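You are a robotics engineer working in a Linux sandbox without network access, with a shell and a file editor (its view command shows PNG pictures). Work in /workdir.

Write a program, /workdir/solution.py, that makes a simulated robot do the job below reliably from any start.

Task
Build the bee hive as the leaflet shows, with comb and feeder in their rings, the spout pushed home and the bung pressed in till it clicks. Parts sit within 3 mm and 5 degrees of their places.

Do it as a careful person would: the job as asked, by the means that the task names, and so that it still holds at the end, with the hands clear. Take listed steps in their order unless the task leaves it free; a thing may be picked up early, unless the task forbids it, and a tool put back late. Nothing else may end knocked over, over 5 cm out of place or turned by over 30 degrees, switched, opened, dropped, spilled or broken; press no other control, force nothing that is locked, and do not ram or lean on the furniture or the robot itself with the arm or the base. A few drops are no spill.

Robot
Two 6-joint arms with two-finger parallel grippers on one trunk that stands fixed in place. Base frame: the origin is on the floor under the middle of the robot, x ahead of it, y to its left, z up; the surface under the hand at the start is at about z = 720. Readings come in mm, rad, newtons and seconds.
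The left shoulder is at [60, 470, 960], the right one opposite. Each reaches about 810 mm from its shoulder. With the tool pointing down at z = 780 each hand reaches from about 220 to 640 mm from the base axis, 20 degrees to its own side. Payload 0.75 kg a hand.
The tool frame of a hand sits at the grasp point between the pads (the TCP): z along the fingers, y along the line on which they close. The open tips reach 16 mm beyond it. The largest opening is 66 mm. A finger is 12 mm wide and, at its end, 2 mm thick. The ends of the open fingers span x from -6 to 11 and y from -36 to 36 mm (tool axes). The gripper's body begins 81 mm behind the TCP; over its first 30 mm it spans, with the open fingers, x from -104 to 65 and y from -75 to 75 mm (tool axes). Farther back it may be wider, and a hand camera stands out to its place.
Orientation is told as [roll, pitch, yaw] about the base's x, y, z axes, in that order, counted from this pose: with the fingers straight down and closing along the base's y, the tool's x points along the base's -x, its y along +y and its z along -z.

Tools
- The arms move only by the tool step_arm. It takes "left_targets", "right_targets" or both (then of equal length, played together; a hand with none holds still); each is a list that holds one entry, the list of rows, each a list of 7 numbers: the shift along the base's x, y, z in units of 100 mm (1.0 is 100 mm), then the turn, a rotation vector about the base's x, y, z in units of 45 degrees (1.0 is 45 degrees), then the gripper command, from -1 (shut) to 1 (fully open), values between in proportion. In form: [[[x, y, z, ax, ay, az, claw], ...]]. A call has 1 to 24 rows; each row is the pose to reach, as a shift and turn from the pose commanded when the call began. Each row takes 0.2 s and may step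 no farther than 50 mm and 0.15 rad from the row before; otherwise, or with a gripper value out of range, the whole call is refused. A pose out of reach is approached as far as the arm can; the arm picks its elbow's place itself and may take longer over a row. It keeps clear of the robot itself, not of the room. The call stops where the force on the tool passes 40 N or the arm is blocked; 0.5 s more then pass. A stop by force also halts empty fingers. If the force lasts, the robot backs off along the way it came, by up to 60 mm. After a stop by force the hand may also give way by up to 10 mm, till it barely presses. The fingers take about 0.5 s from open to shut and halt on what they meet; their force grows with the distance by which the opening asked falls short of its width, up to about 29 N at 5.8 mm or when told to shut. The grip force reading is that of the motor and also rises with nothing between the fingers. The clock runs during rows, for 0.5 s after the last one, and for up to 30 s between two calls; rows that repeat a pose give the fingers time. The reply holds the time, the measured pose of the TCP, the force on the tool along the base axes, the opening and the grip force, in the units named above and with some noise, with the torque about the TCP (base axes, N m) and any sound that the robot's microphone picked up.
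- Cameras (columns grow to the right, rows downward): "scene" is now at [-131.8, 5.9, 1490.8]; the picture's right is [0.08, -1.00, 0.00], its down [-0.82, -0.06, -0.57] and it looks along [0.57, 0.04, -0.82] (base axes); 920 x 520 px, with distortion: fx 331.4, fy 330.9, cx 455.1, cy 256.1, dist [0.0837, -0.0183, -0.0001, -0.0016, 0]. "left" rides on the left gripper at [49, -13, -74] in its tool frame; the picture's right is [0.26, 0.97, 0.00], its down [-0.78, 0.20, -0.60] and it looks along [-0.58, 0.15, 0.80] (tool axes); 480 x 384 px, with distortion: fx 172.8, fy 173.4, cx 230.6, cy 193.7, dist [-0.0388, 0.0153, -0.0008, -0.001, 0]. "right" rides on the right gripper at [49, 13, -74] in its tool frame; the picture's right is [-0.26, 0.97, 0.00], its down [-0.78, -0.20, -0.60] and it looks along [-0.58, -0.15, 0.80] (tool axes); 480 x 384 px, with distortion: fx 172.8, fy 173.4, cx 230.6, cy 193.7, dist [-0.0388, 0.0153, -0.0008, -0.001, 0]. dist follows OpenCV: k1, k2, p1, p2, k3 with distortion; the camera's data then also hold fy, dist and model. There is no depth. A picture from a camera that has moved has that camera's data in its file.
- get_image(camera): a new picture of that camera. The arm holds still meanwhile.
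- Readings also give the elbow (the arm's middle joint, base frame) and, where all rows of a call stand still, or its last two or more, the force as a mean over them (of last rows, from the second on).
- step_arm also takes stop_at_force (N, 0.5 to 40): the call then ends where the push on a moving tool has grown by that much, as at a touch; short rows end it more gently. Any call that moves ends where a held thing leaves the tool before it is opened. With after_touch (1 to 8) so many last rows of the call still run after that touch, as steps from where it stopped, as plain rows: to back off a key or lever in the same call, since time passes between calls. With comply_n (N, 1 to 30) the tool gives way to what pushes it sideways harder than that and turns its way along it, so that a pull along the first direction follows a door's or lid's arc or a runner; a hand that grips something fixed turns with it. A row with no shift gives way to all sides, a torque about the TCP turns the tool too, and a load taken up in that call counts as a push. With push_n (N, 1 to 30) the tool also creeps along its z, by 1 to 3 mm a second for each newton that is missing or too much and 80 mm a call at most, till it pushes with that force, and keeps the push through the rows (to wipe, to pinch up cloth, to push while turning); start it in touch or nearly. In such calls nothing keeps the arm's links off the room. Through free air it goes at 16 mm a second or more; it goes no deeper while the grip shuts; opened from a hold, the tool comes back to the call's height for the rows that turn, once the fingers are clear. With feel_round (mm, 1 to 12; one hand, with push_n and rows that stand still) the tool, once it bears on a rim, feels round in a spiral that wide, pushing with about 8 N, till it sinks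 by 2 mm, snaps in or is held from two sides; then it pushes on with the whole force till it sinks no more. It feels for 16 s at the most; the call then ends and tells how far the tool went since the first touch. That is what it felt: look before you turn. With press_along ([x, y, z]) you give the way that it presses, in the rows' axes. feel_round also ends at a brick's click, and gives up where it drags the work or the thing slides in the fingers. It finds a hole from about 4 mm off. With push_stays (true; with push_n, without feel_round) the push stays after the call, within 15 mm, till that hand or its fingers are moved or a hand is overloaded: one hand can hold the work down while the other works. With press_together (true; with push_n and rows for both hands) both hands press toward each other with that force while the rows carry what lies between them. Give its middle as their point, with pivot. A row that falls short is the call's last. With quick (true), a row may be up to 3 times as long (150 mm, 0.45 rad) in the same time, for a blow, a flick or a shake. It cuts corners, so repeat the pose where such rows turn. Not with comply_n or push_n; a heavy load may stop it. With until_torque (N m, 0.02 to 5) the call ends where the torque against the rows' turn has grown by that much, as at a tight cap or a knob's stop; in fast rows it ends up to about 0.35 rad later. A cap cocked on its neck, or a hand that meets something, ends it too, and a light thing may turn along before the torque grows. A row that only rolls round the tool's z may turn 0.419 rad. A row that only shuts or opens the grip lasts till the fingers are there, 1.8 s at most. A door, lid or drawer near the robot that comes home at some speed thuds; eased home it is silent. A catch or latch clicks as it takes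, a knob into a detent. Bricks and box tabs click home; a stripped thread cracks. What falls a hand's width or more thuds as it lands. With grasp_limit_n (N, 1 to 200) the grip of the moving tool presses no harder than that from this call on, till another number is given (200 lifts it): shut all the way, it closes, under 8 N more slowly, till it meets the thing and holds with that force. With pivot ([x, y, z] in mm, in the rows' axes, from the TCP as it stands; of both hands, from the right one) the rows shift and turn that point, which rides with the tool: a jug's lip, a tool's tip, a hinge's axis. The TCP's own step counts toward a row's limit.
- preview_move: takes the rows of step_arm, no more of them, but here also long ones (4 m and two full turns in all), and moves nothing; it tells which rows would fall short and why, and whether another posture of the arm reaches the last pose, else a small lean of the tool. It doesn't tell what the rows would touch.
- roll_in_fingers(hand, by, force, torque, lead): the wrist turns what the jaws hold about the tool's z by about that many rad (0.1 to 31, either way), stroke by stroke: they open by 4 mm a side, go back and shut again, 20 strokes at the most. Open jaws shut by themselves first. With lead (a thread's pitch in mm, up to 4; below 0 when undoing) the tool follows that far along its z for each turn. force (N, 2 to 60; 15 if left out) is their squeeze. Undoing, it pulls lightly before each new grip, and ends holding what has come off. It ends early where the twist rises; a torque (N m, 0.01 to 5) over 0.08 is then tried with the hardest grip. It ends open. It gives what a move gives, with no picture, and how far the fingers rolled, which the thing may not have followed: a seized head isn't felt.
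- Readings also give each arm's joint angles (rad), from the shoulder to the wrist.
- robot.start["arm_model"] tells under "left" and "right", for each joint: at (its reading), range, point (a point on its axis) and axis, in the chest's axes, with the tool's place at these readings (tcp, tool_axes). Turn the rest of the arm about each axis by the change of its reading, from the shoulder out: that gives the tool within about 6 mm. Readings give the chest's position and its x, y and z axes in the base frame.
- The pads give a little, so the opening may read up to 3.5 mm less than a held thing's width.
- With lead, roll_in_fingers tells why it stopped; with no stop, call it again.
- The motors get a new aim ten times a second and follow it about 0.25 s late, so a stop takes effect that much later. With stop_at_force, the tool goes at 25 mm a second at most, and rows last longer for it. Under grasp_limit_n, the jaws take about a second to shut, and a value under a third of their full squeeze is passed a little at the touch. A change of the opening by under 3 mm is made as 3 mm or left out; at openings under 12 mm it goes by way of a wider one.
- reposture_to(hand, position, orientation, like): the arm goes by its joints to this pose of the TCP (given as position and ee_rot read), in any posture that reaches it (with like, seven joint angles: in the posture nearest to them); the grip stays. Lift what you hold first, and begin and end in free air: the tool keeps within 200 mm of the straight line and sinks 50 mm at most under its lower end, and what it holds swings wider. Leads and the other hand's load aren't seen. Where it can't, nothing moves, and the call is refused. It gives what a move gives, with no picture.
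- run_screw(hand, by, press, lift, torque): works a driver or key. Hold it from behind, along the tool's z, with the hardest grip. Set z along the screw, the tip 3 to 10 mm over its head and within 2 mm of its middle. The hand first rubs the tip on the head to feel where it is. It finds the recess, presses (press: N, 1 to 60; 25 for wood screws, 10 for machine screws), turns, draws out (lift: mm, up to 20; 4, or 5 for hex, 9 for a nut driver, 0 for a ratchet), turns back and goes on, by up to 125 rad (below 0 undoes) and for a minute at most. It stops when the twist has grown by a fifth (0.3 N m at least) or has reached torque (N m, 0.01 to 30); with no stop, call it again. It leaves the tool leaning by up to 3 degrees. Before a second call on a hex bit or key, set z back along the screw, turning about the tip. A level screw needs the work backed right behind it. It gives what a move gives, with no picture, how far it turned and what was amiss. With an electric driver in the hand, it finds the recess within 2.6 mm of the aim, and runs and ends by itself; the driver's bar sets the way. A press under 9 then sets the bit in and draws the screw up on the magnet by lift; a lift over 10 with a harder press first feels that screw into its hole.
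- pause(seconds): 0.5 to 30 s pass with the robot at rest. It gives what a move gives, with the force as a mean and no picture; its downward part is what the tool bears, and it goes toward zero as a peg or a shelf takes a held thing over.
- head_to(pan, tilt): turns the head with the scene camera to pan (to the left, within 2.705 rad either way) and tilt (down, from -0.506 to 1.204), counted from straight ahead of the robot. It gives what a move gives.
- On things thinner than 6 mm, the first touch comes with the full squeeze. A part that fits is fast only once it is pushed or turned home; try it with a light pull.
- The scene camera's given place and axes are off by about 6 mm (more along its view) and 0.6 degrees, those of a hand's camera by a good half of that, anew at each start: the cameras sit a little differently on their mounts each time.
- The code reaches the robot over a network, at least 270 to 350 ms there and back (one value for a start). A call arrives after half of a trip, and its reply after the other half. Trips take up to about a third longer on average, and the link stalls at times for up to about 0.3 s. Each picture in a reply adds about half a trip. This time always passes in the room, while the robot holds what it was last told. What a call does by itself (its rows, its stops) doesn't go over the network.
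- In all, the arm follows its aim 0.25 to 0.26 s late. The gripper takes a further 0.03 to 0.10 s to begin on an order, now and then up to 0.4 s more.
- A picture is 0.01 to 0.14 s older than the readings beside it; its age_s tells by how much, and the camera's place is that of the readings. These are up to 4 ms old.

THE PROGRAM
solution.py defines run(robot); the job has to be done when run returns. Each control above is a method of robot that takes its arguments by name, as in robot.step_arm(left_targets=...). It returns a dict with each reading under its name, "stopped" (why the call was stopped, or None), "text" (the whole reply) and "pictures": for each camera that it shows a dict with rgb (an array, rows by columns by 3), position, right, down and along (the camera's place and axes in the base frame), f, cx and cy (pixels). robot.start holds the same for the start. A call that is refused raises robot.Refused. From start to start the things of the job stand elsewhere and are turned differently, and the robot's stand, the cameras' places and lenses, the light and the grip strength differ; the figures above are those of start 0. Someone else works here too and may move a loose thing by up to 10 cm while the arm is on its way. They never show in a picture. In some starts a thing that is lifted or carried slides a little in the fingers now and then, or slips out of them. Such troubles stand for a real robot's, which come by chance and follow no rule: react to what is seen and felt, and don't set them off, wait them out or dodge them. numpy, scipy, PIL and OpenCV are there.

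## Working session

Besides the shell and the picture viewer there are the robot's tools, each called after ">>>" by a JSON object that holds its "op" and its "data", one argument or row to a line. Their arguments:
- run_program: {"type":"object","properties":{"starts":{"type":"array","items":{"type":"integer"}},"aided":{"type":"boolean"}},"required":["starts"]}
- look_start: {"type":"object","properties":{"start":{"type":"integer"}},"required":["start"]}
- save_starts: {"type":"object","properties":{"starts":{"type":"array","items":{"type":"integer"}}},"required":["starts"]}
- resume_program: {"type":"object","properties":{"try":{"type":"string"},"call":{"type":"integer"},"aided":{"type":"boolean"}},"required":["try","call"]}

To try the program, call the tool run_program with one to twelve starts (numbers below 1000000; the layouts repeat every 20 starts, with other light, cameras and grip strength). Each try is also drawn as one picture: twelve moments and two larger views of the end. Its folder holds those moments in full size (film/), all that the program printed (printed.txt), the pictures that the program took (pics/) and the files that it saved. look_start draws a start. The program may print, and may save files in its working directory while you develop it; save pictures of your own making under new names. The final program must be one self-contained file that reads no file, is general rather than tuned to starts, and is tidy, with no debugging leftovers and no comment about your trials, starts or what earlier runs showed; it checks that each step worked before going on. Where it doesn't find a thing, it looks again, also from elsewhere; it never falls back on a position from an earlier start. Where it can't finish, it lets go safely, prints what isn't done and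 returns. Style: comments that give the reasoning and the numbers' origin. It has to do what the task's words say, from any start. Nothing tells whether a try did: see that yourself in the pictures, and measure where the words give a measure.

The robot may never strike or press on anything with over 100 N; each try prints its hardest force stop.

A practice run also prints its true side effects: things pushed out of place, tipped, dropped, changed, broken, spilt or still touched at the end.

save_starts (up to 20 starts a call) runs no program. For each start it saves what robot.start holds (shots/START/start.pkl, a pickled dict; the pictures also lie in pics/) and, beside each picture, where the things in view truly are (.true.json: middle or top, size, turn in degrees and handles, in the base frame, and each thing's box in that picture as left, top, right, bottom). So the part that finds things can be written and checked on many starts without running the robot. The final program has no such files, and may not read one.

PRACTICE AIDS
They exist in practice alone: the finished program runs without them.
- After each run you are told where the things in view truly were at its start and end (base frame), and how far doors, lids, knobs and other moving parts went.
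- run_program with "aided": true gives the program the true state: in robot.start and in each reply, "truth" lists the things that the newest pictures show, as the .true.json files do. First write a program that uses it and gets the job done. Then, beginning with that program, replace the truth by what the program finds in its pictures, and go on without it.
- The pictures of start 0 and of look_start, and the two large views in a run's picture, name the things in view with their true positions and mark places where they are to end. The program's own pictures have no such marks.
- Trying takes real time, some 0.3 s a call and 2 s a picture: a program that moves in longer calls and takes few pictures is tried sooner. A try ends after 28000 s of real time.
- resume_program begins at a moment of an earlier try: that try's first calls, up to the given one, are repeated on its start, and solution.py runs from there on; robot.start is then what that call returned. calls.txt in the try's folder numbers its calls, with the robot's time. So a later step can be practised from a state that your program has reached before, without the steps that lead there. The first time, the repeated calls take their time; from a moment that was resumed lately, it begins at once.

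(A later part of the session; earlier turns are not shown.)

```bash
cd /workdir; sed -n 430,850p src/g_job.py
```

```text
            left = (1 - share) * norm(way) + min(abs(wrap(angle - degrees)), 170) * 0.9
            course = [shift(*share * way * min(1, 1.5 * s)) @ A @ turn(Z, degrees * s) @ inv(middle)
                      for s in np.linspace(0, 1, 13)]
            rooms = [solids.distance(apply(T, skin)).min() for T in course]
            if (share or degrees) and min(rooms) > min(5, rooms[0] - 0.5):
                courses.append((left, course))
        starts = [(side, G) for side, G in itertools.product(SIDES, grasps('floor')[0])
                  if strain(inverse(side, here @ G @ shift(0, 0, -55))) < np.inf]
        for _, course in sorted(courses, key=first):
            options = []
            for side, G in starts:
                path = [inverse(side, T @ G) for T in course[::2]]
                cost = max(map(strain, path))
                if cost < 2 and np.abs(np.diff(path, axis=0)).max() < 0.9:
                    options.append((cost + 4 * (1 + G[2, 2]), side, G, path))
            for _, side, G, path in sorted(options, key=first)[:40]:
                if self.clearance(side, path, self.obstacles(side, ['floor', *SIDES]), FULL_OPENING) > 10:
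                    return side, G, course
        raise Setback('no way to move the floor')

    def lay_floor(self):
        """Drags the floor to the site by its ring, in as many grasps as the turn takes."""
        world, goal = self.world, self.site()
        for _ in range(6):
            self.make_sure_of('floor')
            offset, degrees = miss('floor', world.pose('floor'), goal)
            if norm(offset) < 15 and degrees < 8:
                return
            side, G, course = self.plan_drag(goal)
            # The ring is only 4 mm narrower than the open fingers, and 5 mm high.
            T = self.reach(side, 'floor', G, FULL_OPENING, near=10, tolerance=0.8)
            self.slide(side, shift(0, 0, -1.5) @ T, 4, free=False)
            self.shut(side, 'floor', grasps('floor')[1])
            world.attach('floor', side, spread(1, 1))
            poses = [T @ G for T in course]
            self.drive(side, [q for A, B in zip(poses, poses[1:]) for q in straight(side, A, B, 25)], False, 1)
            self.grip(side, FULL_OPENING)
            world.attach('floor', None, spread(3, (2, 2, 8)))
            world.stand('floor')
            self.inspected.discard('floor')
            self.lift(side, 40)
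            self.inspect('floor', side)
        raise Setback('the floor does not get to its place')

    # -- building

    def watch(self, side, name, goal, tools):
        """Puts this hand's camera where it sees the part go in, clear of the other's poses."""
        world, worker, width = self.world, other_side(side), grasps(name)[1]
        more = [group for T in tools for group in arm_solids(worker, inverse(worker, T), width + 12)]
        more += [(goal @ shift(0, 0, z), SHAPES[name].solids) for z in (0, 45)]
        screen = Solids(more[:3] + world.groups((name, *SIDES)))
        skin, mount = apply(goal @ shift(0, 0, 5), SHAPES[name].skin[::3]), world.local[f'{side} camera']

        def cost(q, _):
            return 2 * screen.hide(skin, (forward(side, q) @ mount)[:3, 3]).mean()

        q = self.viewpoint(side, apply(goal, SHAPES[name].centre),
                           np.array([130, 160, 200, 240]) + SHAPES[name].radius, AROUND,
                           (50, 60, 40) if name == 'feeder' else (30, 40, 20), cost, more)
        if q is None:
            raise NoWay(f'no view of the place for the {name}')
        self.travel(side, q, FULL_OPENING)
        self.find_hive(side)

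    def seat(self, name):
        """Where the part belongs, turned as near to how it is as serves equally well."""
        base, T = SEATS[name]
        return nearest(name, self.world.pose(name), self.world.pose(base) @ T)

    def to_go(self, name):
        return (inv(self.seat(name)) @ self.world.pose(name))[:3, 3]

    def sticks(self, name):
        """Whether a push fit may be in its hole, so that a pull would take the hive along."""
        if name not in ('spout', 'bung') or SEATS[name][0] not in self.built:
            return False
        offset = self.to_go(name)
        return abs(offset[2]) < GUIDE[name] + 2 and norm(offset[:2]) < 6

    def seated(self, name):
        """Whether the estimate has a part in its seat.

        Pegs and rings allow no in-between: a part that is down is in its place, and one
        that misses stands some 5 mm too high. So the limits across can be generous.
        """
        offset, degrees = miss(name, self.world.pose(name), self.seat(name))
        across, angle = (4.5, 7) if SHAPES[name].round else (7, 4.5)
        return abs(offset[2]) < 2.7 and norm(offset[:2]) < across and degrees < angle

    def tool_at(self, name, depth, rise=0):
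        """The tool's pose that holds the part so far before its seat."""
        return shift(0, 0, rise) @ self.seat(name) @ shift(0, 0, depth) @ inv(self.world.local[name])

    def fetch(self, name):
        """Brings a part before its seat, with the other hand watching. Gives the carrying hand."""
        world, base, before = self.world, SEATS[name][0], BEFORE[name]
        side, G, goal = self.make_handy(name, alike(name, self.seat(name)), before)
        seat, watcher = inv(world.pose(base)) @ goal, other_side(side)
        self.pick(side, name, G)
        tools = [goal @ shift(0, 0, z) @ G for z in (0, GUIDE[name], before)]

        def carry():
            self.travel(side, inverse(side, world.pose(base) @ seat @ shift(0, 0, before) @ G))

        try:    # the hive is best seen before the part hides it
            self.watch(watcher, name, goal, tools)
            carry()
        except NoWay:
            self.park(watcher)
            carry()
            self.watch(watcher, name, goal, tools)
        if not self.look_again(side, name) | self.see(side, name):
            raise Setback(f'the {name} is not to be seen in the hand')
        return side

    def touch(self, side, name):
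        """Lowers a part 4 mm into its guide. If it stands on top, that presses but lightly."""
        self.slide(side, self.tool_at(name, GUIDE[name] + 5), 4)
        self.see(other_side(side), name)
        self.slide(side, self.tool_at(name, GUIDE[name] - 4), 2, free=False)

    def rub(self, side, name, reach, depth):
        """Strokes a part that stands on the rim of its seat, so that it is bound to come over it."""
        T, strokes = self.tool_at(name, depth), star(reach)
        self.wiggle(side, [T] * len(strokes), self.world.pose(name)[:3, 3], strokes)
        self.world.slip('floor', reach / 2)

    def look_again(self, side, name):
        """Measures a held part anew, as it may have slid; tells whether the watching hand saw it."""
        self.world.slip(name, 1.5)
        self.world.slip('floor', 1.5)
        return self.see(other_side(side), name)

    def draw_back(self, side, name):
        self.lift(side, GUIDE[name] + 15 - self.to_go(name)[2])
        self.see(side, name)
        self.see(other_side(side), name)

    def lower(self, side, name):
        """Puts a part that fits loosely into its ring or onto its pegs."""
        guide = GUIDE[name]
        for _ in range(5):
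            self.touch(side, name)
            for reach in (3, 5):
                if self.to_go(name)[2] > guide - 2.3:
                    self.rub(side, name, reach, guide - 5)
            if self.to_go(name)[2] < guide - 2.3:
                self.slide(side, self.tool_at(name, -1.5), 3, free=False)
                if self.to_go(name)[2] > 1.5:
                    self.rub(side, name, 2, -3)
            self.look_again(side, name)
            if self.seated(name):
                return
            self.draw_back(side, name)
        raise Setback(f'the {name} does not go into its place')

    def start_spout(self, side):
        """Sets the spout's nose into the entrance, where it sticks.

        It has to come within 0.7 mm, finer than the arm can aim. So it is drawn
        down the wall in a zigzag of 0.6 mm pitch, while the arm's spring bears on it.
        The light hive gives way to a push, so a miss feels like a hit. But if the
        nose is in, the hive follows when the hand draws back.
        """
        world, watcher, heights = self.world, other_side(side), np.linspace(3.6, -1.8, 10).repeat(2)
        for _ in range(5):
            self.slide(side, self.tool_at('spout', SPOUT_SHANK + 4, heights[0]), 4)
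            self.see(side, 'spout')
            self.slide(side, self.tool_at('spout', SPOUT_SHANK - 4, heights[0]), 2, free=False)
            across = 2.5 * self.seat('spout')[:3, 1] * (1, 1, 0)
            self.wiggle(side, [self.tool_at('spout', SPOUT_SHANK - 6.5 + 0.7 * height, height) for height in heights],
                        world.pose('spout')[:3, 3], itertools.cycle([across, across, -across, -across]))
            self.slide(side, self.tool_at('spout', SPOUT_SHANK + 3), 2, free=False)
            world.loosen('floor', spread((2, 6, 0), (0, 0, 2)))
            self.find_hive(watcher)
            if self.to_go('spout')[2] < SPOUT_SHANK + 1:
                self.slide(side, shift(*-4 * self.seat('spout')[:3, 2]) @ world.pose(side), 2, free=False)
                world.loosen('floor', spread((1, 3, 0), (0, 0, 1)))
                self.see_hive(self.picture(watcher))
                return
        raise Setback('the spout does not find the entrance')

    def start_bung(self, side):
        """Sets the bung into its hole, with no more force than the pads are sure to pass on."""
        self.clicked = False
        for _ in range(4):
            self.touch(side, 'bung')
            for reach in (0, 3, 5):
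                if reach:
                    self.rub(side, 'bung', reach, BUNG_SHANK - 5)
                for force in (6, 12, 0):
                    self.press(side, self.tool_at('bung', 0), force)
                if self.clicked or self.to_go('bung')[2] < BUNG_SHANK - 4:
                    return
            if self.look_again(side, 'bung') and self.to_go('bung')[2] < BUNG_SHANK - 2:
                return
            self.draw_back(side, 'bung')
        raise Setback('the bung does not find its hole')

    def push_bung(self):
        """Presses on the bung's head with the shut fingertips, ever harder till it clicks."""
        world = self.world
        top = SEATS['bung'][1][2, 3] + BUNG_H + max(self.to_go('bung')[2], 0)
        choices = [tiptoe((0, 0, top), azimuth, lean) for azimuth in AROUND for lean in LEANS[1:-1]]
        side, G, _ = self.plan('lid', (choices, 0), ignore=['bung'])
        T = self.reach(side, 'lid', G, 0, near=8)
        self.slide(side, shift(0, 0, -2) @ T, 4, free=False)
        for force in range(12, 34, 3):
            # The click comes 2 mm before the end. At a reading of 40 N the robot would stop.
            clicked = self.clicked
            self.press(side, T, force, reach=2 * (force > 12))
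            if clicked or self.reply[f'{side}_wrist_force'][2] > 34:
                break
        self.press(side, T, 0)
        self.lift(side, 45)
        self.grip(side, FULL_OPENING)
        if not self.clicked:
            raise Setback('the bung has not clicked')
        world.put('bung', 'lid', SEATS['bung'][1], spread((0.5, 0.5, 1.5), 1))
        self.look_over('bung', [side])

    def look_over(self, name, sides):
        self.world.slip('floor', 1)
        if not any([self.see(side, name) for side in sides]):
            raise Setback(f'the {name} is not to be seen in its place')

    def release(self, side, name):
        self.let_go(side, name, SEATS[name][0], BEFORE[name] + 5)
        self.look_over(name, (side, other_side(side)))

    def draw_spout(self):
        """Slides the spout back, since the chocks beside it leave no room for a deep grasp."""
        world = self.world
        if self.drawn is not None and norm((world.pose('spout') - self.drawn)[:3, 3]) < 6:
            return
        # The chocks reach up to its axis. The tips rest on them, and pinch lightly.
        ways = [inv(IN_CHOCKS) @ tiptoe((-8, 0, 12), azimuth, lean) for azimuth in (0, 180) for lean in LEANS], 10
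        self.make_room('spout', ways)
        side, G, _ = self.plan('spout', ways)
        T = self.reach(side, 'spout', G, 29, near=14, tolerance=0.9)
        self.slide(side, shift(0, 0, -2) @ T, 4, free=False)
        self.shut(side, 'spout', 22, force=10)
        world.attach('spout', side, spread(0.5, 1))
        axis = world.pose('spout')[:3, 2]
        aim = goal = shift(*17 * axis) @ T
        for _ in range(3):      # the tips' friction on the chocks holds the hand back
            self.slide(side, aim, 4, free=False)
            short = (goal - world.pose(side))[:3, 3] @ axis
            if short < 2.5:
                break
            aim = shift(*short * axis) @ aim
        self.let_go(side, 'spout', None)
        world.loosen('spout', spread(3, 2))
        world.stand('spout')
        self.drawn = world.pose('spout')

    def push_spout(self):
        """Pushes the spout home with one finger while the other backs the wall from inside.

        So the light hive bears no net force and stays where it is.
        """
        world = self.world
        home = HALF - INNER + SPOUT_LENGTH - SPOUT_SHANK
        width = home + max(self.to_go('spout')[2], 0)
        choices = [grasp((0, 6 - INNER - FULL_OPENING / 2, HOLE_Z), azimuth, lean)
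                   for azimuth in (0, 180) for lean in LEANS]
        side, G, _ = self.plan('blue frame', (choices, width), ignore=['spout'])
        T = self.reach(side, 'blue frame', G, FULL_OPENING, near=28)
        # The inner finger goes down along the wall, for the outer one to clear the spout.
        inward = world.pose('floor')[:3, 1]
        self.slide(side, shift(*-7 * inward) @ T @ shift(0, 0, -28), 3, free=False)
        self.slide(side, shift(*-7 * inward) @ T, 6, free=False)
        for span in (width, home):      # the hand keeps midway between the wall and the spout's end
            self.slide(side, shift(*((FULL_OPENING - span) / 2 - 6) * inward) @ T, 2, free=False)
            self.grip(side, 0)
        left = world.opening[side] - home
        if left < -5:
            raise Setback('the spout is not in the entrance')
        world.put('spout', 'blue frame', SEATS['spout'][1] @ shift(0, 0, max(left, 0)), spread((0.5, 0.5, 1.5), 1))
        self.grip(side, min(home + left + 12, FULL_OPENING))
        self.lift(side, 70)
        world.loosen('floor', spread((3, 3, 0), (0, 0, 2)))
        self.look_over('spout', [side])

    def confirm(self, name):
        """Takes in that a part sits in its seat, if what was seen allows it."""
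        world, (base, seat) = self.world, SEATS[name]
        if not self.seated(name):
            raise Setback(f'the {name} is not seated')
        world.attach(name, base, spread(0, 0))
        seat = nearest(name, world.local[name], seat)

        def measure():
            T, J = world.relative(base, name)
            return twist(inv(T) @ seat), J

        play = 1.2 if name in ('comb', 'feeder') else 0.5
        world.update(measure, spread((play, play, 0.2), (0.2, 0.2, 90 if SHAPES[name].round else 0.5)))
        self.built.append(name)

    def place(self, name):
        self.make_sure_of(name)
        if name == 'spout':
            if not self.sticks(name):
                self.draw_spout()
                side = self.fetch(name)
                self.start_spout(side)
                self.release(side, name)
            self.push_spout()
        elif name == 'bung':
            if not self.sticks(name) or self.to_go(name)[2] > BUNG_SHANK - 1.5:
                side = self.fetch(name)
                self.start_bung(side)
                self.release(side, name)
            self.push_bung()
        elif not self.seated(name):
            side = self.fetch(name)
            self.lower(side, name)
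            self.release(side, name)
            if name == 'blue frame':    # only its entrance tells whether it faces the right way
                self.park(other_side(side))
                self.inspect(name, side)
        self.confirm(name)

    # -- the whole

    def drop(self, name):
        """Takes in that a part has left the fingers: it lies on the hive or on the table below."""
        world = self.world
        world.attach(name, None, spread(6, 4))
        if SEATS[name][0] in ('floor', *self.built) and norm(self.to_go(name)[:2]) < 15:
            world.local[name] = self.seat(name) @ shift(0, 0, GUIDE[name] / 2)
        else:
            F = world.footprint(name)
            self.lay_out(name, shift(*F[:2, 3], TABLE_Z + BOARD_H / 2) @ turn(Z, heading(F[:3, 0])) @ world.rest(name))

    def put_back(self, side, name):
        """Sets a held part down where it came from, but rather on the table than on the hive."""
        world, source = self.world, self.source[name]
        if 'frame' in name and 4 < world.opening[side] < 12:       # it hangs by a peg
            pad = apply(inv(world.local[name]), PAD[:3, 3])
            peg = np.sign(pad[0]) * PEG_X, 0, 2 * SHAPES[name].half[2] - PEG_H / 2
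            world.put(name, side, world.local[name] @ shift(*pad - peg), spread(3, 8, shift(*peg)))
        self.lift(side, 40)
        with contextlib.suppress(NoWay):
            self.park(other_side(side))
        goals = [source] * (source[2, 3] < TABLE_Z + FLOOR_H)
        for goal in itertools.chain(goals, self.free_places(name, [world.pose('floor')[:3, 3]]), [source]):
            with contextlib.suppress(NoWay):
                return self.set_down(side, name, goal)
        raise Setback(f'no place to set the {name} down')

    def free_hands(self):
        """After a setback: puts back what is still held, opens the fingers and draws off."""
        world = self.world
        for side in SIDES:
            name = self.held(side)
            if self.asked[side] > 0:
                continue
            self.take(self.robot.pause(seconds=0.5))
            if name in SEATS and world.opening[side] < 4:
                self.drop(name)
            elif name in SEATS and not self.sticks(name):
                self.put_back(side, name)
                continue
            elif name:
                world.attach(name, None, spread(4, 4))
            self.grip(side, min(world.opening[side] + 14, FULL_OPENING))
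            self.lift(side, 40)
        for name in set(world.parts()) - {*self.built, *BOARDS}:
            if world.parent[name]:
                world.attach(name, None, spread(4, 4))

    def steps(self):
        """The steps in their order, each with what it is to bring about."""
        return [('finding the parts', self.survey), ('making room', self.clear_site),
                ('the floor', self.lay_floor)] + [
            (f'the {name}', functools.partial(self.place, name)) for name in SEATS]

    def begin(self):
        self.take(self.robot.head_to(pan=0.0, tilt=0.8))
        for side in SIDES:
            self.world.track(self.picture(side), side)

    def attempt(self, step):
        """Does a step, after a setback from a fresh look; tells whether it got done."""
        for _ in range(ATTEMPTS):
            try:
                self.free_hands()
                self.overview()
                step()
                return True
            except (Setback, self.robot.Refused) as setback:
                print(f'Setback: {setback}')
                self.inspected.clear()
        return False

    def withdraw(self):
        """Leaves with empty hands, as far as the way is clear."""
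        for action in [self.free_hands] * 2 + [functools.partial(self.park, side) for side in SIDES]:
            try:
                action()
            except (Setback, self.robot.Refused) as setback:
                print(f'Setback: {setback}')


def run(robot):
    job = Job(robot)
    job.begin()
    steps = job.steps()
    while steps and job.attempt(steps[0][1]):
        steps.pop(0)
    job.withdraw()
    print('Not done: ' + ', '.join(map(first, steps)) if steps else 'The hive is built.')
```

```bash
cd /workdir/dev; cat wrap.py mk.py ed.py; cat mock.py; cat mock.sh; nproc
```

```text
# ======== development wrapper
import sys, pickle, time, traceback, base64, zlib
np.set_printoptions(precision=2, suppress=True, linewidth=200)
LOG = []; NOTE = []; CALLS = [CALL0]
def note(*a):
    NOTE.append('[%d] ' % CALLS[0] + ' '.join(('%.2f' % x) if isinstance(x, float) else str(x) for x in a))
class Tap:
    def __init__(s, r): s.r = r; s.start = r.start; s.Refused = r.Refused
    def __getattr__(s, k):
        f = getattr(s.r, k)
        def g(**kw):
            rep = f(**kw); CALLS[0] += 1
            LOG.append(dict(kind='call', n=CALLS[0], f=k, kw=kw, rep={a: b for a, b in rep.items() if a != 'pictures'}))
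            if k == 'get_image': LOG[-1]['pic'] = {a: b for a, b in rep['pictures'][kw['camera']].items() if a != 'rgb'}
            for l in rep['text'].split('\n'):
                if any(w in l.lower() for w in ('sound', 'click', 'thud', 'heard', 'microph')): note('SOUND', l[:200])
            if rep.get('stopped'): note('STOPPED', rep['stopped'])
            return rep
        return g
def _spy(cls, name, after):
    f = getattr(cls, name)
    def g(self, *a, **k):
        r = f(self, *a, **k); after(self, r, *a, **k); return r
    setattr(cls, name, g)
_last = {}
_spy(Sight, 'fit', lambda s, r, *a: r[3] >= _last.get('met', 0) and _last.update(met=r[3], T=r[0], share=s.edges(r[0])[1], score=s.match(r[0], 0)[0]))
_upd = World.update
def upd(self, measure, R, gate=np.inf):
    r, H = measure(); _last['chi'] = float(r @ np.linalg.solve(H @ self.P @ H.T + R, r)); _last['r'] = r
    return _upd(self, measure, R, gate)
World.update = upd
_trk = World.track
def trk(self, pic, name, *a):
    _last.clear(); LOG.append(dict(kind='track', n=CALLS[0], name=name, cam=pic.camera, world=pickle.dumps(self.__dict__)))
    ok = _trk(self, pic, name, *a); r = _last.get('r', np.zeros(6)); LOG[-1].update(ok=ok, T=_last.get('T'))
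    note('  track', pic.camera, name, 'ok' if ok else 'FAIL', 'met %.2f sc %.2f sh %.2f chi %.0f' % (_last['met'], _last['score'], _last['share'], _last.get('chi', -1)), 'r', np.round(r[:3], 1), np.round(r[3:] / DEG, 1))
    return ok
World.track = trk
_spy(World, 'search', lambda s, r, pic, name, *a, **k: note('  search', pic.camera, name, [(round(float(x), 2), F[:3, 3].round().tolist(), round(F[2, 2])) for x, F in r[:2]]))
_spy(Rig, 'settle', lambda s, r, side, T, *a, **k: note('  settle', side, r, (s.world.pose(side)[:3, 3] - T[:3, 3]).round(1)))
_spy(Rig, 'grip', lambda s, r, side, *a, **k: note('grip', side, a, s.world.opening[side], s.reply[side + '_gripper_force']))
_spy(Rig, 'press', lambda s, r, side, T, f, **k: note('  press', f, (s.world.pose(side) - T)[:3, 3].round(1), s.reply.get(side + '_mean force')))
_spy(Job, 'plan', lambda s, r, name, *a, **k: note('plan', name, r[0], 'G', r[1][:3, 3].round(), 'z', r[1][:3, 2], 'goal', r[2][:3, 3].round()))
_spy(Job, 'plan_drag', lambda s, r, *a: note('drag', r[0], 'z', r[1][:3, 2], 'to', r[2][-1][:3, 3].round(), heading(r[2][0][:3, 0]), heading(r[2][-1][:3, 0])))
_spy(Job, 'to_go', lambda s, r, name: (NOTE[-1].endswith(str(r.round(1))) or note('  to_go', name, r.round(1))))
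_miss = miss
def miss(name, T, goal):
    r = _miss(name, T, goal); note('  miss', name, r[0].round(1), float(r[1])); return r
_drv = Rig.drive
def drv(self, side, path, *a, **k):
    e = dict(kind='drive', n=CALLS[0], side=side, q0=self.world.q[side].copy(), aim0=self.aim[side].copy(), trim=self.trim[side].copy(), path=path - self.world.error(side), held=self.held(side), free=(a[0] if a else k.get('free', True)))
    try: return _drv(self, side, path, *a, **k)
    finally: e.update(q1=self.world.q[side].copy(), aim1=self.aim[side].copy()); LOG.append(e)
Rig.drive = drv
_cmd = Rig.command
def cmd(self, side, commands, *a, **k):
    e = dict(kind='cmd', n=CALLS[0], side=side, q0=self.world.q[side].copy(), aim=self.aim[side].copy(), trim=self.trim[side].copy(), commands=np.array(commands), held=self.held(side))
    try: return _cmd(self, side, commands, *a, **k)
    finally: e['q1'] = self.world.q[side].copy(); LOG.append(e)
Rig.command = cmd
_sb = Setback.__init__
def sb(self, *a): note('SETBACK', *a); Exception.__init__(self, *a)
Setback.__init__ = sb
_steps = Job.steps
def steps(self):
    out = []
    for i, (nm, f) in enumerate(_steps(self)):
        def g(f=f, i=i):
            if i > LAST: raise KeyboardInterrupt
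            LOG.append(dict(kind='state', n=CALLS[0], step=i, state=pickle.dumps({k: (v.__dict__ if k == 'world' else v) for k, v in self.__dict__.items() if k not in ('robot', 'reply')})))
            note('=== step', i, getattr(f, '__name__', None) or f.args, 't=%.0f cpu=%.0f' % (self.reply['t'], time.process_time())); return f()
        if i >= FIRST: out.append((nm, g))
    return out
Job.steps = steps
if STATE:
    def init(self, robot):
        d = pickle.loads(zlib.decompress(base64.b64decode(STATE))); w = World(); w.__dict__ = d.pop('world'); self.__dict__.update(d); self.world = w; self.robot = robot; self.reply = robot.start
    Job.__init__ = init; Job.begin = lambda s: None
    _ov = Job.overview
    Job.overview = lambda s: _ov(s) if CALLS[0] > CALL0 else None
_run = run
def run(robot):
    t0 = time.time()
    try: _run(Tap(robot))
    except KeyboardInterrupt: pass
    except Exception: note(traceback.format_exc()[-1500:] if not isinstance(sys.exc_info()[1], Setback) else 'END ' + str(sys.exc_info()[1]))
    open('notes.txt', 'w').write('\n'.join(NOTE) + '\n'); pickle.dump(LOG, open('log.pkl', 'wb'))
    print('real %.0f s, cpu %.0f s, calls %d' % (time.time() - t0, time.process_time(), CALLS[0]), '|', NOTE[-1][-300:])
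"""mk.py [last step] [run first-step] [exp.py]: builds solution.py with the dev wrapper"""
import sys,glob,pickle,base64,zlib
src=''.join(open(f).read() for f in sorted(glob.glob('/workdir/src/[a-z]_*.py')))
exp=open('/workdir/dev/'+sys.argv.pop()).read() if sys.argv[-1].endswith('.py') and len(sys.argv)>1 else ''
last=int(sys.argv[1]) if len(sys.argv)>1 else 99; first=0; state=''; call=0
if len(sys.argv)>2:
    first=int(sys.argv[3]); d=glob.glob(f'/workdir/runs/{sys.argv[2]}*')[0]
    e=[e for e in pickle.load(open(d+'/log.pkl','rb')) if e['kind']=='state' and e['step']==first][0]
    state=base64.b64encode(zlib.compress(e['state'])).decode(); call=e['n']; print('resume',d.split('/')[-1],'call',call)
open('/workdir/solution.py','w').write(src+exp+f'\nLAST={last}; FIRST={first}; CALL0={call}; STATE={state!r}\n'+open('/workdir/dev/wrap.py').read())
def sub(f,a,b,n=1):
    p='/workdir/'+(f if '/' in f else 'src/'+f); s=open(p).read(); assert s.count(a)>=1 and (n==0 or s.count(a)==n),(f,s.count(a),a[:60]); open(p,'w').write(s.replace(a,b))
def span(f,a,b,new):
    p='/workdir/'+(f if '/' in f else 'src/'+f); s=open(p).read(); i=s.index(a); j=s.index(b,i) if b else len(s); open(p,'w').write(s[:i]+new+s[j:])
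from lib import *
import built,traceback
from scipy.spatial.transform import Rotation as Rot
def layout(s):
    st,W=shot(s)
    for c in ('left','right'):
        for n,T in true_poses(json.load(open(f'/workdir/shots/{s}/pics/000_{c}.true.json'))['things']).items():
            if n not in W and 'yellow' not in n: W[n]=T
    for n in W:
        if 'frame' in n or n=='lid': W[n][2,3]=np.clip(W[n][2,3],720,728)
    return st,W
class Fake:
    class Refused(Exception): pass
    def __init__(s,st): s.start=st; s.T={h:read_pose(st,h) for h in SIDES}; s.o={h:66. for h in SIDES}; s.t=0; s.n=0; s.width=10; s.pics=0; s.low=1e9
    def rep(s):
        r=dict(stopped=None,text='',heard='snap',t=s.t); s.n+=1
        for h in SIDES:
            r[h+'_position']=s.T[h][:3,3]; r[h+'_ee_rot']=Rot.from_matrix((s.T[h]@inv(DOWN))[:3,:3]).as_euler('xyz'); r[h+'_opening']=s.o[h]
            q=inverse(h,s.T[h]); r[h+'_joint angles']=np.insert(q,2,0); r[h+'_wrist_force']=r[h+'_mean force']=np.zeros(3); r[h+'_gripper_force']=0
        return r
    def head_to(s,**k): return s.rep()
    def pause(s,**k): return s.rep()
    def step_arm(s,**k):
        for h in SIDES:
            rows=k.get(h+'_targets')
            if rows:
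                A=s.T[h]; last=A; assert len(rows[0])<=24
                for r in rows[0]:
                    T=pose(rot(np.array(r[3:6])*45*DEG)@A[:3,:3],A[:3,3]+100*np.array(r[:3])); x=twist(inv(last)@T); assert norm(x[:3])<50 and norm(x[3:])<.15,x; last=T; s.t+=.2
                    assert -1<=r[6]<=1
                s.T[h]=last; o=(r[6]+1)*33; s.o[h]=s.width if o==0 else o; s.t+=.8
        return s.rep()
class Pic:
    def __init__(s,c): s.camera=c
class Si:
    def match(s,*a): return (1,None)
    def edges(s,*a): return ([0]*30,1)
def go(s,verbose=False):
    st,W=layout(s)
    if len(W)<12: print(s,'incomplete',set(SHAPES)-set(W))
    Rig.slack=lambda r,s,q:(np.zeros(6),np.full(6,1e-9)); bot=Fake(st)
    def pic(self,c): bot.pics+=1; return Pic(c)
    Rig.picture=pic; World.track=lambda *a:True; World.sight=lambda *a:Si(); World.stand=lambda *a:True
    job=Job(bot); job.world.put('scene camera',None,np.eye(4),spread(1,1))
    for n,T in W.items(): job.world.put(n,None,T,spread(1,1))
    job.world.search=lambda *a,**k:[]
    def reach(side,name,G,*a,**k):
        bot.width=46 if name=='blue frame' and job.world.parent[name] else 0 if job.world.parent[name] else grasps(name)[1]; out.append('%s:%s%d'%(name[:3] if 'yel' not in name else 'yel',side[0],np.degrees(np.arccos(min(1,-(job.world.pose(name)@G)[2,2]))).round())); return Job.reach(job,side,name,G,*a,**k)
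    job.start_spout=lambda side:job.slide(side,job.tool_at('spout',14))
    job.start_bung=lambda side:job.slide(side,job.tool_at('bung',4))
    job.reach=reach; out=[]; t0=time.time()
    extra(job,bot)
    for i,(_,step) in enumerate(job.steps()):
        nm=getattr(step,'args',[None])[0]
        if nm in SHAPES and nm not in W: job.world.put(nm,*SEATS[nm],spread(1,1)); job.built.append(nm); continue
        for n in SEATS:
            if n not in W: job.inspected.add(n)
        try: job.overview(); step()
        except Exception as e:
            out.append('FAIL %s %s'%(i,e if isinstance(e,Setback) and not verbose else traceback.format_exc()[-900:])); break
        if i==0: job.world.P*=1e-3
    print(s,'cpu %.0f sim %.0f calls %d pics %d'%(time.time()-t0,bot.t,bot.n,bot.pics),' '.join(out),flush=True)
def extra(job,bot): pass
if __name__=='__main__':
    for s in map(int,sys.argv[1:]): go(s,len(sys.argv)==2)
export OMP_NUM_THREADS=1 OPENBLAS_NUM_THREADS=1; python3 mock.py 0 1 2 3 4 5 6 7 8 9 > o1 2>&1 & sleep 1; python3 mock.py 10 11 12 13 14 15 16 17 18 19 > o2 2>&1; wait; cat o1 o2
2
```

```bash
cd /workdir/dev; cat lib.py; cat k10.py; python3 k10.py 2>&1 | tail -50; python3 k12.py 2>&1 | tail -30; cat o1 o2
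```

```text
import glob,pickle,json,os,sys,time
src=''.join(open(f).read() for f in sorted(glob.glob('/workdir/src/[a-z]_*.py')))
open('/workdir/dev/built.py','w').write(src)
from built import *
from show import grid as montage
np.set_printoptions(precision=2,suppress=True,linewidth=170)
NAMES={'hive lid':'lid','blue brood frame':'blue frame','green riser frame':'green frame','yellow honey frame':'first yellow frame','hive floor':'floor','brood board':'first board','honey board':'second board','wax comb':'comb','orange feeder':'feeder','entrance spout':'spout','cork bung':'bung'}
def true_poses(things):
    out={}
    for t in things:
        n=NAMES.get(t['name'])
        if n is None: continue
        if n in out: n='second yellow frame'
        T=pose(p=t['centre'])@turn(Z,t['yaw'])
        if n=='spout': T=T@turn(X,90)@turn(Z,90)@shift(0,0,-22)
        else: T=T@shift(0,15 if n=='floor' else 0,-t['size'][2]/2)
        out[n]=T
    return out
def shot(s):
    st=pickle.load(open(f'/workdir/shots/{s}/start.pkl','rb'))
    return st,true_poses(json.load(open(f'/workdir/shots/{s}/pics/000_scene.true.json'))['things'])
def overlay(pic,items,s=2,im=None):
    im=cv2.resize(pic.rgb[:,:,::-1].astype(np.uint8),None,fx=s,fy=s,interpolation=cv2.INTER_CUBIC) if im is None else im
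    for sight,T in items:
        for u in pic.pixels(apply(T,sight.edges(T)[0][:,:3])): cv2.circle(im,tuple(int(round(a*8)) for a in (u+.5)*s-.5),6,(0,255,0),-1,cv2.LINE_AA,3)
    return im
def read_pose(rep,side):
    r,p,y=rep[side+'_ee_rot']; return pose(rot(Z*y)@rot(Y*p)@rot(X*r),rep[side+'_position'])@DOWN
def world_of(st):
    w=World()
    for side in SIDES:
        T=read_pose(st,side); w.read(side,inverse(side,T)); w.opening[side]=st[side+'_opening']
        w.put(side+' camera',side,inv(T)@Picture(side,st['pictures'][side]).told,spread(3,.35))
    return w
class Run:
    def __init__(s,run):
        s.dir=sorted(glob.glob(f'/workdir/runs/{run}*'))[0]; s.log=pickle.load(open(s.dir+'/log.pkl','rb'))
        calls=[e for e in s.log if e['kind']=='call' and 'pic' in e]
        files=[f for f in sorted(glob.glob(s.dir+'/pics/*.png'),key=lambda f:int(os.path.basename(f).split('_')[0])) if not os.path.basename(f).startswith('000_')]
        files=files[len(files)-len(calls):]
        s.pics={e['n']:(e,f) for e,f in zip(calls,files)}
        s.tracks=[e for e in s.log if e['kind']=='track']
    def pic(s,n):
        e,f=s.pics[n]; p=Picture(e['kw']['camera'],dict(e['pic'],rgb=cv2.imread(f)[:,:,::-1])); p.prepare(); return p
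    def world(s,e):
        w=World(); w.__dict__=pickle.loads(e['world']); return w
def crop(im,uv,s,size=400):
    c=(uv.min(0)+uv.max(0))/2*s; h=max((uv.max(0)-uv.min(0)).max()*s*.6,70)
    M=np.array([[size/2/h,0,size/2-c[0]*size/2/h],[0,size/2/h,size/2-c[1]*size/2/h]])
    return cv2.warpAffine(im,M,(size,size),flags=cv2.INTER_AREA)
def job_at(run,step,k=0):
    R=Run(run); e=[e for e in R.log if e['kind']=='state' and e['step']==step][k]
    d=pickle.loads(e['state']); j=Job.__new__(Job); w=World(); w.__dict__=d.pop('world'); j.__dict__.update(d); j.world=w; return j
from lib import *
for d in sorted(glob.glob('/workdir/runs/02[245]_*')):
    R=Run(os.path.basename(d)); rows=[]
    for e in R.log:
        if e['kind']=='call' and e['f']=='step_arm':
            tr={t['name']:t for t in e['rep'].get('truth',[])}
            if 'cork bung' in tr and 'hive lid' in tr:
                b=tr['cork bung']; r=np.array(b['centre'])-tr['hive lid']['centre']
                o=[s for s in SIDES if 24<e['rep'][s+'_opening']<28]
                if o and norm(r[:2])<15 and r[2]<21 and any(o[0] in k for k in e['kw']): rows.append('%d(%d,%d,%d t%d F%.0f)'%(e['n'],r[0],r[1],r[2]-2,b['tilt'],e['rep'][o[0]+'_wrist_force'][2]))
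    if rows: print(os.path.basename(d),' '.join(rows))
022_start21 497(1,0,15 t1 F1) 499(0,0,10 t1 F2) 500(0,0,4 t1 F16) 501(0,0,0 t0 F23) 502(0,0,0 t0 F37) 503(0,0,0 t0 F2)
022_start33 319(1,-2,17 t1 F1) 321(1,0,10 t0 F6) 322(0,0,5 t1 F15) 323(0,0,0 t0 F24) 324(0,0,0 t0 F36) 325(0,0,0 t0 F1)
022_start56 394(-1,1,17 t2 F2) 396(-1,1,9 t2 F4) 397(0,0,5 t5 F15) 398(-1,0,4 t7 F22) 399(-1,0,4 t6 F32) 400(-1,1,4 t6 F36) 401(-1,1,4 t6 F0) 415(-1,1,4 t6 F4) 416(-1,1,4 t6 F19) 417(-1,1,4 t6 F22) 418(-1,1,2 t5 F34) 419(-1,0,2 t5 F-1)
024_start22 288(2,0,16 t2 F0) 290(1,0,10 t3 F2) 291(0,0,6 t3 F9) 292(0,0,4 t3 F18) 293(0,0,4 t3 F-2)
024_start25 355(-4,-2,12 t2 F3) 356(-4,-2,12 t3 F13) 358(1,0,11 t1 F-0) 359(0,0,9 t2 F5) 360(0,1,6 t3 F12) 361(-1,0,6 t5 F-5) 362(0,0,6 t1 F-1) 363(0,0,6 t2 F1) 364(0,1,6 t3 F10) 365(0,1,6 t4 F-5) 367(-1,1,6 t6 F-3) 370(0,0,5 t1 F-0) 372(0,0,6 t4 F2) 373(0,0,5 t2 F0) 374(-1,0,6 t2 F8) 375(-1,0,5 t3 F-4) 376(0,-1,5 t4 F-3) 377(0,-1,6 t2 F1) 378(0,0,5 t2 F12) 379(-1,-1,5 t4 F-3) 380(0,0,5 t4 F-1) 381(-1,-1,5 t2 F1) 382(-1,0,5 t2 F11) 383(0,0,5 t4 F-4) 385(-1,-1,5 t5 F-4) 388(-1,-1,5 t3 F0) 390(0,-1,5 t3 F7) 391(-1,0,6 t2 F3) 392(0,0,5 t3 F10) 393(-1,0,5 t4 F-3)
024_start26 369(0,1,17 t1 F0) 371(0,1,10 t3 F2) 372(0,0,6 t2 F10) 373(0,-1,4 t2 F20) 374(0,0,4 t2 F2)
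024_start27 625(0,0,12 t2 F2) 626(0,-1,9 t1 F5) 627(0,0,5 t2 F11) 628(0,1,5 t3 F-4) 629(0,0,5 t1 F-2) 630(1,0,5 t2 F4) 631(1,0,4 t4 F15) 632(0,1,5 t5 F-4) 633(0,0,4 t1 F-3) 634(0,1,4 t3 F-1) 635(1,1,4 t5 F12) 636(0,1,5 t6 F-3) 638(0,1,4 t7 F-3) 641(0,1,4 t1 F0) 643(-1,1,4 t1 F1) 644(0,1,5 t3 F-1) 645(0,1,4 t5 F15) 646(0,1,4 t6 F-4) 647(0,1,5 t2 F-4) 648(0,0,4 t4 F1) 649(0,1,4 t5 F13) 650(0,1,3 t6 F-3) 651(-1,1,4 t2 F-2) 652(0,1,3 t4 F3) 653(0,1,4 t6 F9) 654(0,2,3 t7 F-4) 656(0,2,3 t8 F-4) 659(0,1,4 t2 F-0) 661(-1,1,4 t2 F2) 662(0,1,4 t4 F-1) 663(0,1,4 t5 F11) 664(0,1,3 t6 F-4) 665(-1,0,4 t1 F-3) 666(0,0,4 t3 F-0) 667(0,1,4 t4 F15) 668(0,1,3 t5 F-2) 669(-1,1,4 t2 F-1) 670(0,1,4 t3 F-1) 671(-1,1,3 t4 F13) 672(0,1,3 t5 F-4) 674(0,1,3 t6 F-4) 677(0,1,3 t1 F-1) 679(-1,1,4 t2 F2) 680(0,1,3 t2 F-1) 681(0,0,3 t4 F14) 682(0,1,3 t5 F-5) 683(0,0,3 t1 F-2) 684(0,1,3 t2 F0) 685(0,1,3 t4 F13) 686(0,1,3 t5 F-4) 687(0,0,3 t1 F-0) 688(0,1,3 t2 F1) 689(0,0,3 t4 F13) 690(0,1,2 t5 F-5)
024_start29 328(0,0,15 t1 F1) 330(1,0,10 t2 F2) 331(0,-1,6 t2 F8) 332(0,0,1 t1 F16) 333(0,0,0 t1 F-2)
024_start30 319(-1,0,15 t2 F1) 321(0,0,10 t3 F1) 322(0,-1,6 t2 F10) 323(0,-1,4 t2 F18) 324(0,-1,4 t2 F1)
024_start31 361(2,0,13 t2 F2) 363(1,0,10 t3 F2) 364(0,0,6 t3 F9) 365(0,0,2 t2 F15) 366(-1,0,1 t2 F-2)
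025_start24 323(2,-2,16 t0 F2) 325(2,-1,12 t0 F3) 326(2,-1,12 t1 F14) 327(2,-1,12 t1 F21) 328(-2,1,12 t1 F4) 329(0,0,6 t1 F8) 330(0,0,5 t1 F10) 331(0,0,0 t2 F18) 332(1,1,0 t2 F-2)
025_start27 364(0,0,16 t3 F1) 366(0,0,10 t4 F8) 367(-1,0,6 t4 F8) 368(-1,0,4 t4 F18) 369(-1,1,4 t4 F-1)
025_start28 346(0,-1,8 t1 F7) 347(0,0,6 t1 F8) 348(0,0,4 t1 F20) 349(1,0,4 t1 F-2)
025_start32 343(2,-1,17 t3 F-1) 345(1,0,10 t3 F2) 346(0,0,6 t3 F8) 347(0,0,1 t3 F17) 348(0,0,1 t3 F-2)
025_start36 346(-1,-2,15 t1 F1) 348(2,-4,12 t2 F9) 349(0,0,9 t24 F13) 350(-1,1,7 t34 F19) 351(2,-3,14 t35 F-1) 352(0,1,9 t35 F-0) 353(-1,0,8 t35 F10) 354(-2,0,8 t37 F19) 355(3,1,11 t37 F-1)
025_start37 360(1,-2,18 t2 F-1) 362(2,0,12 t2 F2) 363(1,-1,6 t2 F8) 364(1,0,0 t2 F17) 365(0,0,0 t2 F0)
025_start39 347(0,0,18 t1 F1) 349(0,0,10 t2 F0) 350(0,0,6 t1 F8) 351(0,0,4 t2 F18) 352(-1,0,3 t2 F-1)
024_start27 18 grips
  call 44 right after 8.3s open 60->0 rise -2 away 70 | hive floor (array([-123.,   18.,    0.]), 0, -92.0)
  call 408 right after 10.4s open 17->0 rise 185 away 15 | yellow honey frame (array([ 13., -22.,  -1.]), 0, -3.0)
024_start28 4 grips
024_start29 14 grips
024_start30 14 grips
024_start31 15 grips
  call 193 left after 1.8s open 18->7 rise 31 away 3 | green riser frame (array([ 6., -1.,  0.]), 0, 2.0)
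024_start32 4 grips
024_start34 8 grips
025_start23 10 grips
  call 236 right after 1.9s open 17->7 rise 35 away 4 | yellow honey frame (array([3., 3., 0.]), 1, 1.0)
025_start24 14 grips
025_start27 15 grips
  call 44 right after 9.0s open 60->0 rise -2 away 71 | hive floor (array([-121.,   23.,    0.]), 0, -109.0)
  call 262 right after 11.0s open 17->0 rise 182 away 21 | yellow honey frame (array([4., 2., 0.]), 0, 0.0)
025_start28 14 grips
025_start32 14 grips
025_start34 8 grips
025_start35 15 grips
  call 112 left after 10.0s open 18->0 rise 129 away 9 | blue brood frame (array([ 47., -12.,   0.]), 0, 4.0)
  call 318 right after 10.0s open 18->0 rise 139 away 4 | hive lid (array([6., 0., 0.]), 0, 0.0)
  call 376 right after 11.5s open 26->0 rise 309 away 8 | cork bung (array([-21.,  14.,   0.]), 90, 44.0)
025_start36 13 grips
025_start37 15 grips
  call 240 right after 11.2s open 17->0 rise 162 away 1 | yellow honey frame (array([-1., -2., -1.]), 0, 0.0)
  call 312 right after 11.3s open 17->0 rise 240 away 7 | hive lid (array([6., 2., 0.]), 0, 0.0)
025_start38 2 grips
025_start39 15 grips
025_start40 5 grips
0 cpu 21 sim 536 calls 194 pics 102 fee:l0 flo:l10 com:l0 blu:l10 spo:l0 spo:l10 blu:l10 gre:l0 yel:r30 yel:r30 fee:l10 lid:r30 bun:r30 lid:l20
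1 cpu 23 sim 541 calls 201 pics 105 bun:r0 flo:r20 com:l20 blu:l0 spo:l0 spo:l10 blu:r10 gre:l20 yel:r10 yel:r0 fee:r40 fee:r10 lid:r10 bun:r10 lid:r20
2 cpu 20 sim 482 calls 177 pics 99 flo:r10 com:l20 blu:l0 spo:l0 spo:l10 blu:r10 gre:l20 yel:r10 yel:r10 fee:r30 lid:r10 bun:r20 lid:r20
3 cpu 23 sim 516 calls 189 pics 102 bun:r0 flo:r20 com:l10 blu:l10 spo:l0 spo:l10 blu:r10 gre:l20 yel:r10 yel:r0 fee:r10 lid:r20 bun:r20 lid:r20
4 cpu 25 sim 520 calls 197 pics 105 fee:r0 bun:r0 flo:r0 com:l20 blu:l0 spo:l0 spo:l10 blu:r0 gre:l20 yel:r0 yel:r10 fee:r0 lid:r0 bun:r0 lid:r10
5 cpu 19 sim 498 calls 179 pics 99 flo:l10 com:l10 blu:l0 spo:l0 spo:l10 blu:l10 gre:l0 yel:r20 yel:r20 fee:r30 lid:r30 bun:r30 lid:l20
6 cpu 22 sim 515 calls 190 pics 102 bun:r0 flo:r20 com:l20 blu:l0 spo:l0 spo:l10 blu:r10 gre:l20 yel:r10 yel:r0 fee:r10 lid:r10 bun:r10 lid:r20
7 cpu 22 sim 519 calls 187 pics 101 flo:r20 flo:r10 com:l20 blu:l20 spo:l0 spo:l10 blu:r10 gre:l20 yel:r10 yel:r0 fee:r10 lid:r10 bun:r20 lid:r20
8 cpu 23 sim 543 calls 198 pics 103 bun:r0 flo:r10 com:l30 blu:l30 spo:l0 spo:l10 blu:r0 gre:l30 yel:r0 yel:r0 fee:r40 fee:r0 lid:r10 bun:r10 lid:r10 FAIL 11 no clear way for the left arm
9 cpu 20 sim 545 calls 201 pics 104 fee:r0 flo:l40 flo:r10 com:l20 blu:l0 spo:l0 spo:l10 blu:l10 gre:l20 yel:r0 yel:r0 fee:r20 lid:r20 bun:r20 lid:r20
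10 cpu 23 sim 538 calls 199 pics 104 fee:r0 flo:r20 flo:r10 com:l20 blu:l0 spo:l0 spo:l10 blu:r10 gre:l0 yel:r10 yel:r10 fee:r10 lid:r10 bun:r20 lid:r20
11 cpu 19 sim 511 calls 189 pics 102 fee:r0 flo:r30 com:l20 blu:l20 spo:l0 spo:l10 blu:r10 gre:l20 yel:r10 yel:r0 fee:r10 lid:r20 bun:r30 lid:r20
12 cpu 20 sim 516 calls 190 pics 102 fee:r0 flo:r30 com:l40 blu:l30 spo:l0 spo:l10 blu:r0 gre:l30 yel:r0 yel:r0 fee:r0 lid:r0 bun:r10 lid:r10
13 cpu 24 sim 513 calls 189 pics 102 bun:r0 flo:r0 com:l40 blu:l40 spo:l0 spo:l20 blu:r0 gre:l40 yel:r0 yel:r0 fee:r0 lid:r0 bun:r0 lid:r0
14 cpu 19 sim 581 calls 211 pics 108 fee:l0 bun:r30 flo:l30 com:l10 blu:l0 spo:l0 spo:l10 blu:l10 gre:l20 yel:r30 yel:r30 fee:l20 lid:r0 lid:r40 bun:r40 lid:l30
15 cpu 21 sim 509 calls 186 pics 102 bun:r0 flo:r10 com:l20 blu:l0 spo:l0 spo:l10 blu:r10 gre:l20 yel:r10 yel:r10 fee:r10 lid:r10 bun:r20 lid:r20
16 cpu 20 sim 525 calls 186 pics 100 flo:l20 com:l0 blu:l0 spo:l0 spo:l10 blu:l10 gre:l0 yel:r30 yel:r30 fee:r30 lid:r50 bun:l30 lid:l10
17 cpu 23 sim 509 calls 187 pics 102 bun:r0 flo:r10 com:l30 blu:l30 spo:l0 spo:l10 blu:r0 gre:l30 yel:r0 yel:r10 fee:r30 lid:r0 bun:r0 lid:r10
18 cpu 22 sim 518 calls 187 pics 99 flo:r0 com:l40 blu:l40 spo:l0 spo:l20 blu:r0 gre:r20 yel:r0 yel:r10 fee:r10 lid:r0 bun:r20 lid:r0
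19 cpu 22 sim 561 calls 210 pics 107 fee:r0 bun:r30 flo:r30 flo:r10 com:l20 blu:l0 spo:l0 spo:l10 blu:r10 gre:l20 yel:r10 yel:r10 fee:r10 lid:r10 bun:r20 lid:r20
```

```bash
cd /workdir/dev; cat > t.py <<'EOF'
from ed import *
# ---- rig: spiral, press along any way
span('f_rig.py','def star(reach):','class Rig:','''def spiral(reach):
    """Strokes that wind outward in two rounds and back in a third, with a slight twisting."""
    k = np.arange(1, 25)
    size = reach * np.interp(k, (0, 15, 19, 24), (0.25, 1, 1, 0))
    return size[:, None] * np.c_[np.cos(k * np.pi / 4), np.sin(k * np.pi / 4), 0.3 * np.sin(1.9 * k)]


''')
span('f_rig.py','    def press(self, side, T, force, reach=0):','    def grip(self','''    def press(self, side, T, force, way=-Z, reach=0):
        """Presses with the tips, by leading the joints till their springs give that force.

        Under load the hand drifts aside, so 2 N a mm steer it back in line with the pose T.
        Strokes of the wrist then free what has wedged.
        """
        q, tips = self.world.q[side], 16 * Z
        drift = apply(self.world.pose(side), tips) - apply(T, tips)
        load = force * way - np.clip(2 * (drift - (drift @ way) * way), -5, 5)
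        lead = load @ jacobian(side, q, apply(forward(side, q), tips))[:3] / STIFFNESS
        sag, play = self.slack(side, q)
        command = q + sag + lead + np.clip(lead, -play, play)
        rocking = [stroked(side, command, tips, stroke) for stroke in spiral(reach)[12:] if reach]
        self.command(side, [*np.linspace(self.aim[side], command, 4)[1:], *rocking], hold=3)

''')
# ---- job: loose fits
span('g_job.py','    def touch(self, side, name):','    def look_again(','''    def touch(self, side, name, lead):
        """Lowers a part 4 mm into its guide. If it stands on top, that presses but lightly.

        Gives by how much it has landed aside. The arm errs alike each time, so
        the next try aims off by the lead.
        """
        self.slide(side, shift(*lead) @ self.tool_at(name, GUIDE[name] + 5), 4)
        self.see(other_side(side), name)
        self.slide(side, shift(*lead) @ self.tool_at(name, GUIDE[name] - 4), 2, free=False)
        return (self.world.pose(name) - self.seat(name))[:3, 3] * (1, 1, 0)

    def rub(self, side, name, reach):
        """Strokes a part round its seat while the arm's spring bears on it, so that it drops in."""
        T, seat = self.world.pose(name), self.seat(name)
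        middle = np.r_[(seat - T)[:2, 3], 50 * rotvec(seat[:3, :3] @ T[:3, :3].T)[2]]
        point = self.world.local[name][:3, 3]
        self.command(side, [stroked(side, self.aim[side], point, middle + stroke) for stroke in spiral(reach)])
        self.world.slip('floor', reach / 2)

''')
span('g_job.py','    def lower(self, side, name):','    def push_bung(self):','''    def lower(self, side, name):
        """Puts a part that fits loosely into its ring or onto its pegs."""
        on_top, lead = GUIDE[name] - 2.3, 0 * Z
        for _ in range(5):
            lead = lead - 0.7 * self.touch(side, name, lead)
            for reach in (3.5, 6):
                if self.to_go(name)[2] > on_top:
                    self.rub(side, name, reach)
            if self.to_go(name)[2] < on_top:
                self.slide(side, self.tool_at(name, -1.5), 3, free=False)
                if self.to_go(name)[2] > 1.5:
                    self.slide(side, self.tool_at(name, -3), free=False)
                    self.rub(side, name, 2.5)
            self.look_again(side, name)
            if self.seated(name):
                return
            self.draw_back(side, name)
        raise Setback(f'the {name} does not go into its place')

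    def push_backed(self, side):
        """Pushes the held spout on while the other hand's fingertips back the hive from behind."""
        world, helper = self.world, other_side(side)
        view, inward = world.joints(helper), -self.seat('spout')[:3, 2]
        # The fingers taper by 27 degrees. Leaning more, their tips touch first, 8.5 mm ahead of the pads.
        choices = [grasp((0, HALF + 12.5, HOLE_Z), azimuth, sign * lean)
                   for azimuth, sign in ((90, 1), (270, -1)) for lean in (25, 30, 40)]
        plan = self.plan('blue frame', (choices, FULL_OPENING), sides=[helper])
        if not plan:
            raise NoWay('no hand to back the hive with')
        T = world.pose('blue frame') @ plan.grasp
        self.travel(helper, inverse(helper, shift(*15 * inward) @ T))
        self.slide(helper, shift(*-3 * inward) @ T, 5, free=False)
        poses = {hand: world.pose(hand) for hand in SIDES}
        # By turns, so that the two pushes never differ by more than friction takes up.
        for hand, force in ((side, 5), (helper, 8), (side, 13), (side, 5), (helper, 0), (side, 0)):
            self.press(hand, poses[hand], force, inward if hand == side else -inward)
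        self.slide(helper, shift(*20 * inward) @ world.pose(helper))
        self.travel(helper, view)

    def start_spout(self, side):
        """Sets the spout's nose into the entrance, where it sticks.

        It has to come within 0.7 mm, finer than the arm can aim. So it is drawn
        down the wall in a zigzag of 0.6 mm pitch, while the arm's spring bears on it.
        The light hive gives way to a push, so a miss feels like a hit. But if the
        nose is in, the hive follows when the hand draws back.
        """
        world, watcher, heights = self.world, other_side(side), np.linspace(3.6, -1.8, 10).repeat(2)

        def move(way):
            self.slide(side, shift(*way * self.seat('spout')[:3, 2]) @ world.pose(side), 2, free=False)

        def measure():
            world.loosen('floor', spread((2, 6, 0), (0, 0, 2)))
            self.find_hive(watcher)

        for _ in range(5):
            self.slide(side, self.tool_at('spout', SPOUT_SHANK + 4, heights[0]), 4)
            self.see(side, 'spout')
            self.slide(side, self.tool_at('spout', SPOUT_SHANK - 4, heights[0]), 2, free=False)
            across = 2.5 * self.seat('spout')[:3, 1] * (1, 1, 0)
            self.wiggle(side, [self.tool_at('spout', SPOUT_SHANK - 6.5 + 0.7 * height, height) for height in heights],
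                        world.pose('spout')[:3, 3], itertools.cycle([across, across, -across, -across]))
            measure()
            with contextlib.suppress(NoWay):
                self.push_backed(side)
            move(7)
            measure()
            if self.sticks('spout'):
                move(-3)
                return measure()
        raise Setback('the spout does not find the entrance')

    def start_bung(self, side):
        """Sets the bung into its hole, with no more force than the pads are sure to pass on.

        Pressed or rubbed on the rim it would tip in the fingers, so a miss is lifted and aimed anew.
        """
        self.clicked, lead = False, 0 * Z
        for _ in range(8):
            aside = self.touch(side, 'bung', lead)
            T, lead = self.world.pose(side), lead - 0.7 * aside
            for force in (5, 11, 0) if norm(aside) < 2.2 else ():
                if force < 10 or self.to_go('bung')[2] < BUNG_SHANK - 3:
                    self.press(side, T, force)
            self.look_again(side, 'bung')
            if self.clicked or self.sticks('bung'):
                return
            self.draw_back(side, 'bung')
            if miss('bung', self.world.pose('bung'), self.seat('bung'))[1] > 15:
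                break
        raise Setback('the bung does not find its hole')

''')
span('g_job.py','    def sticks(self, name):','    def seated(self','''    def sticks(self, name):
        """Whether a push fit is in its hole, so that a pull would take the hive along."""
        if name not in ('spout', 'bung') or SEATS[name][0] not in self.built:
            return False
        offset, degrees = miss(name, self.world.pose(name), self.seat(name))
        return -4 < offset[2] < {'spout': SPOUT_SHANK + 0.5, 'bung': BUNG_SHANK - 3}[name] \\
            and norm(offset[:2]) < 6 and degrees < 15

''')
sub('g_job.py',"""            if not self.sticks(name) or self.to_go(name)[2] > BUNG_SHANK - 1.5:
""","""            if not self.sticks(name):
""")
sub('g_job.py',"self.press(side, T, force, reach=2 * (force > 12))","self.press(side, T, force, reach=2.5 * (force > 12))")
EOF
python3 t.py; grep -n "sticks" ../src/g_job.py
```

```text
503:    def sticks(self, name):
617:        """Sets the spout's nose into the entrance, where it sticks.
645:            if self.sticks('spout'):
663:            if self.clicked or self.sticks('bung'):
774:            if not self.sticks(name):
781:            if not self.sticks(name):
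833:            elif name in SEATS and not self.sticks(name):
```

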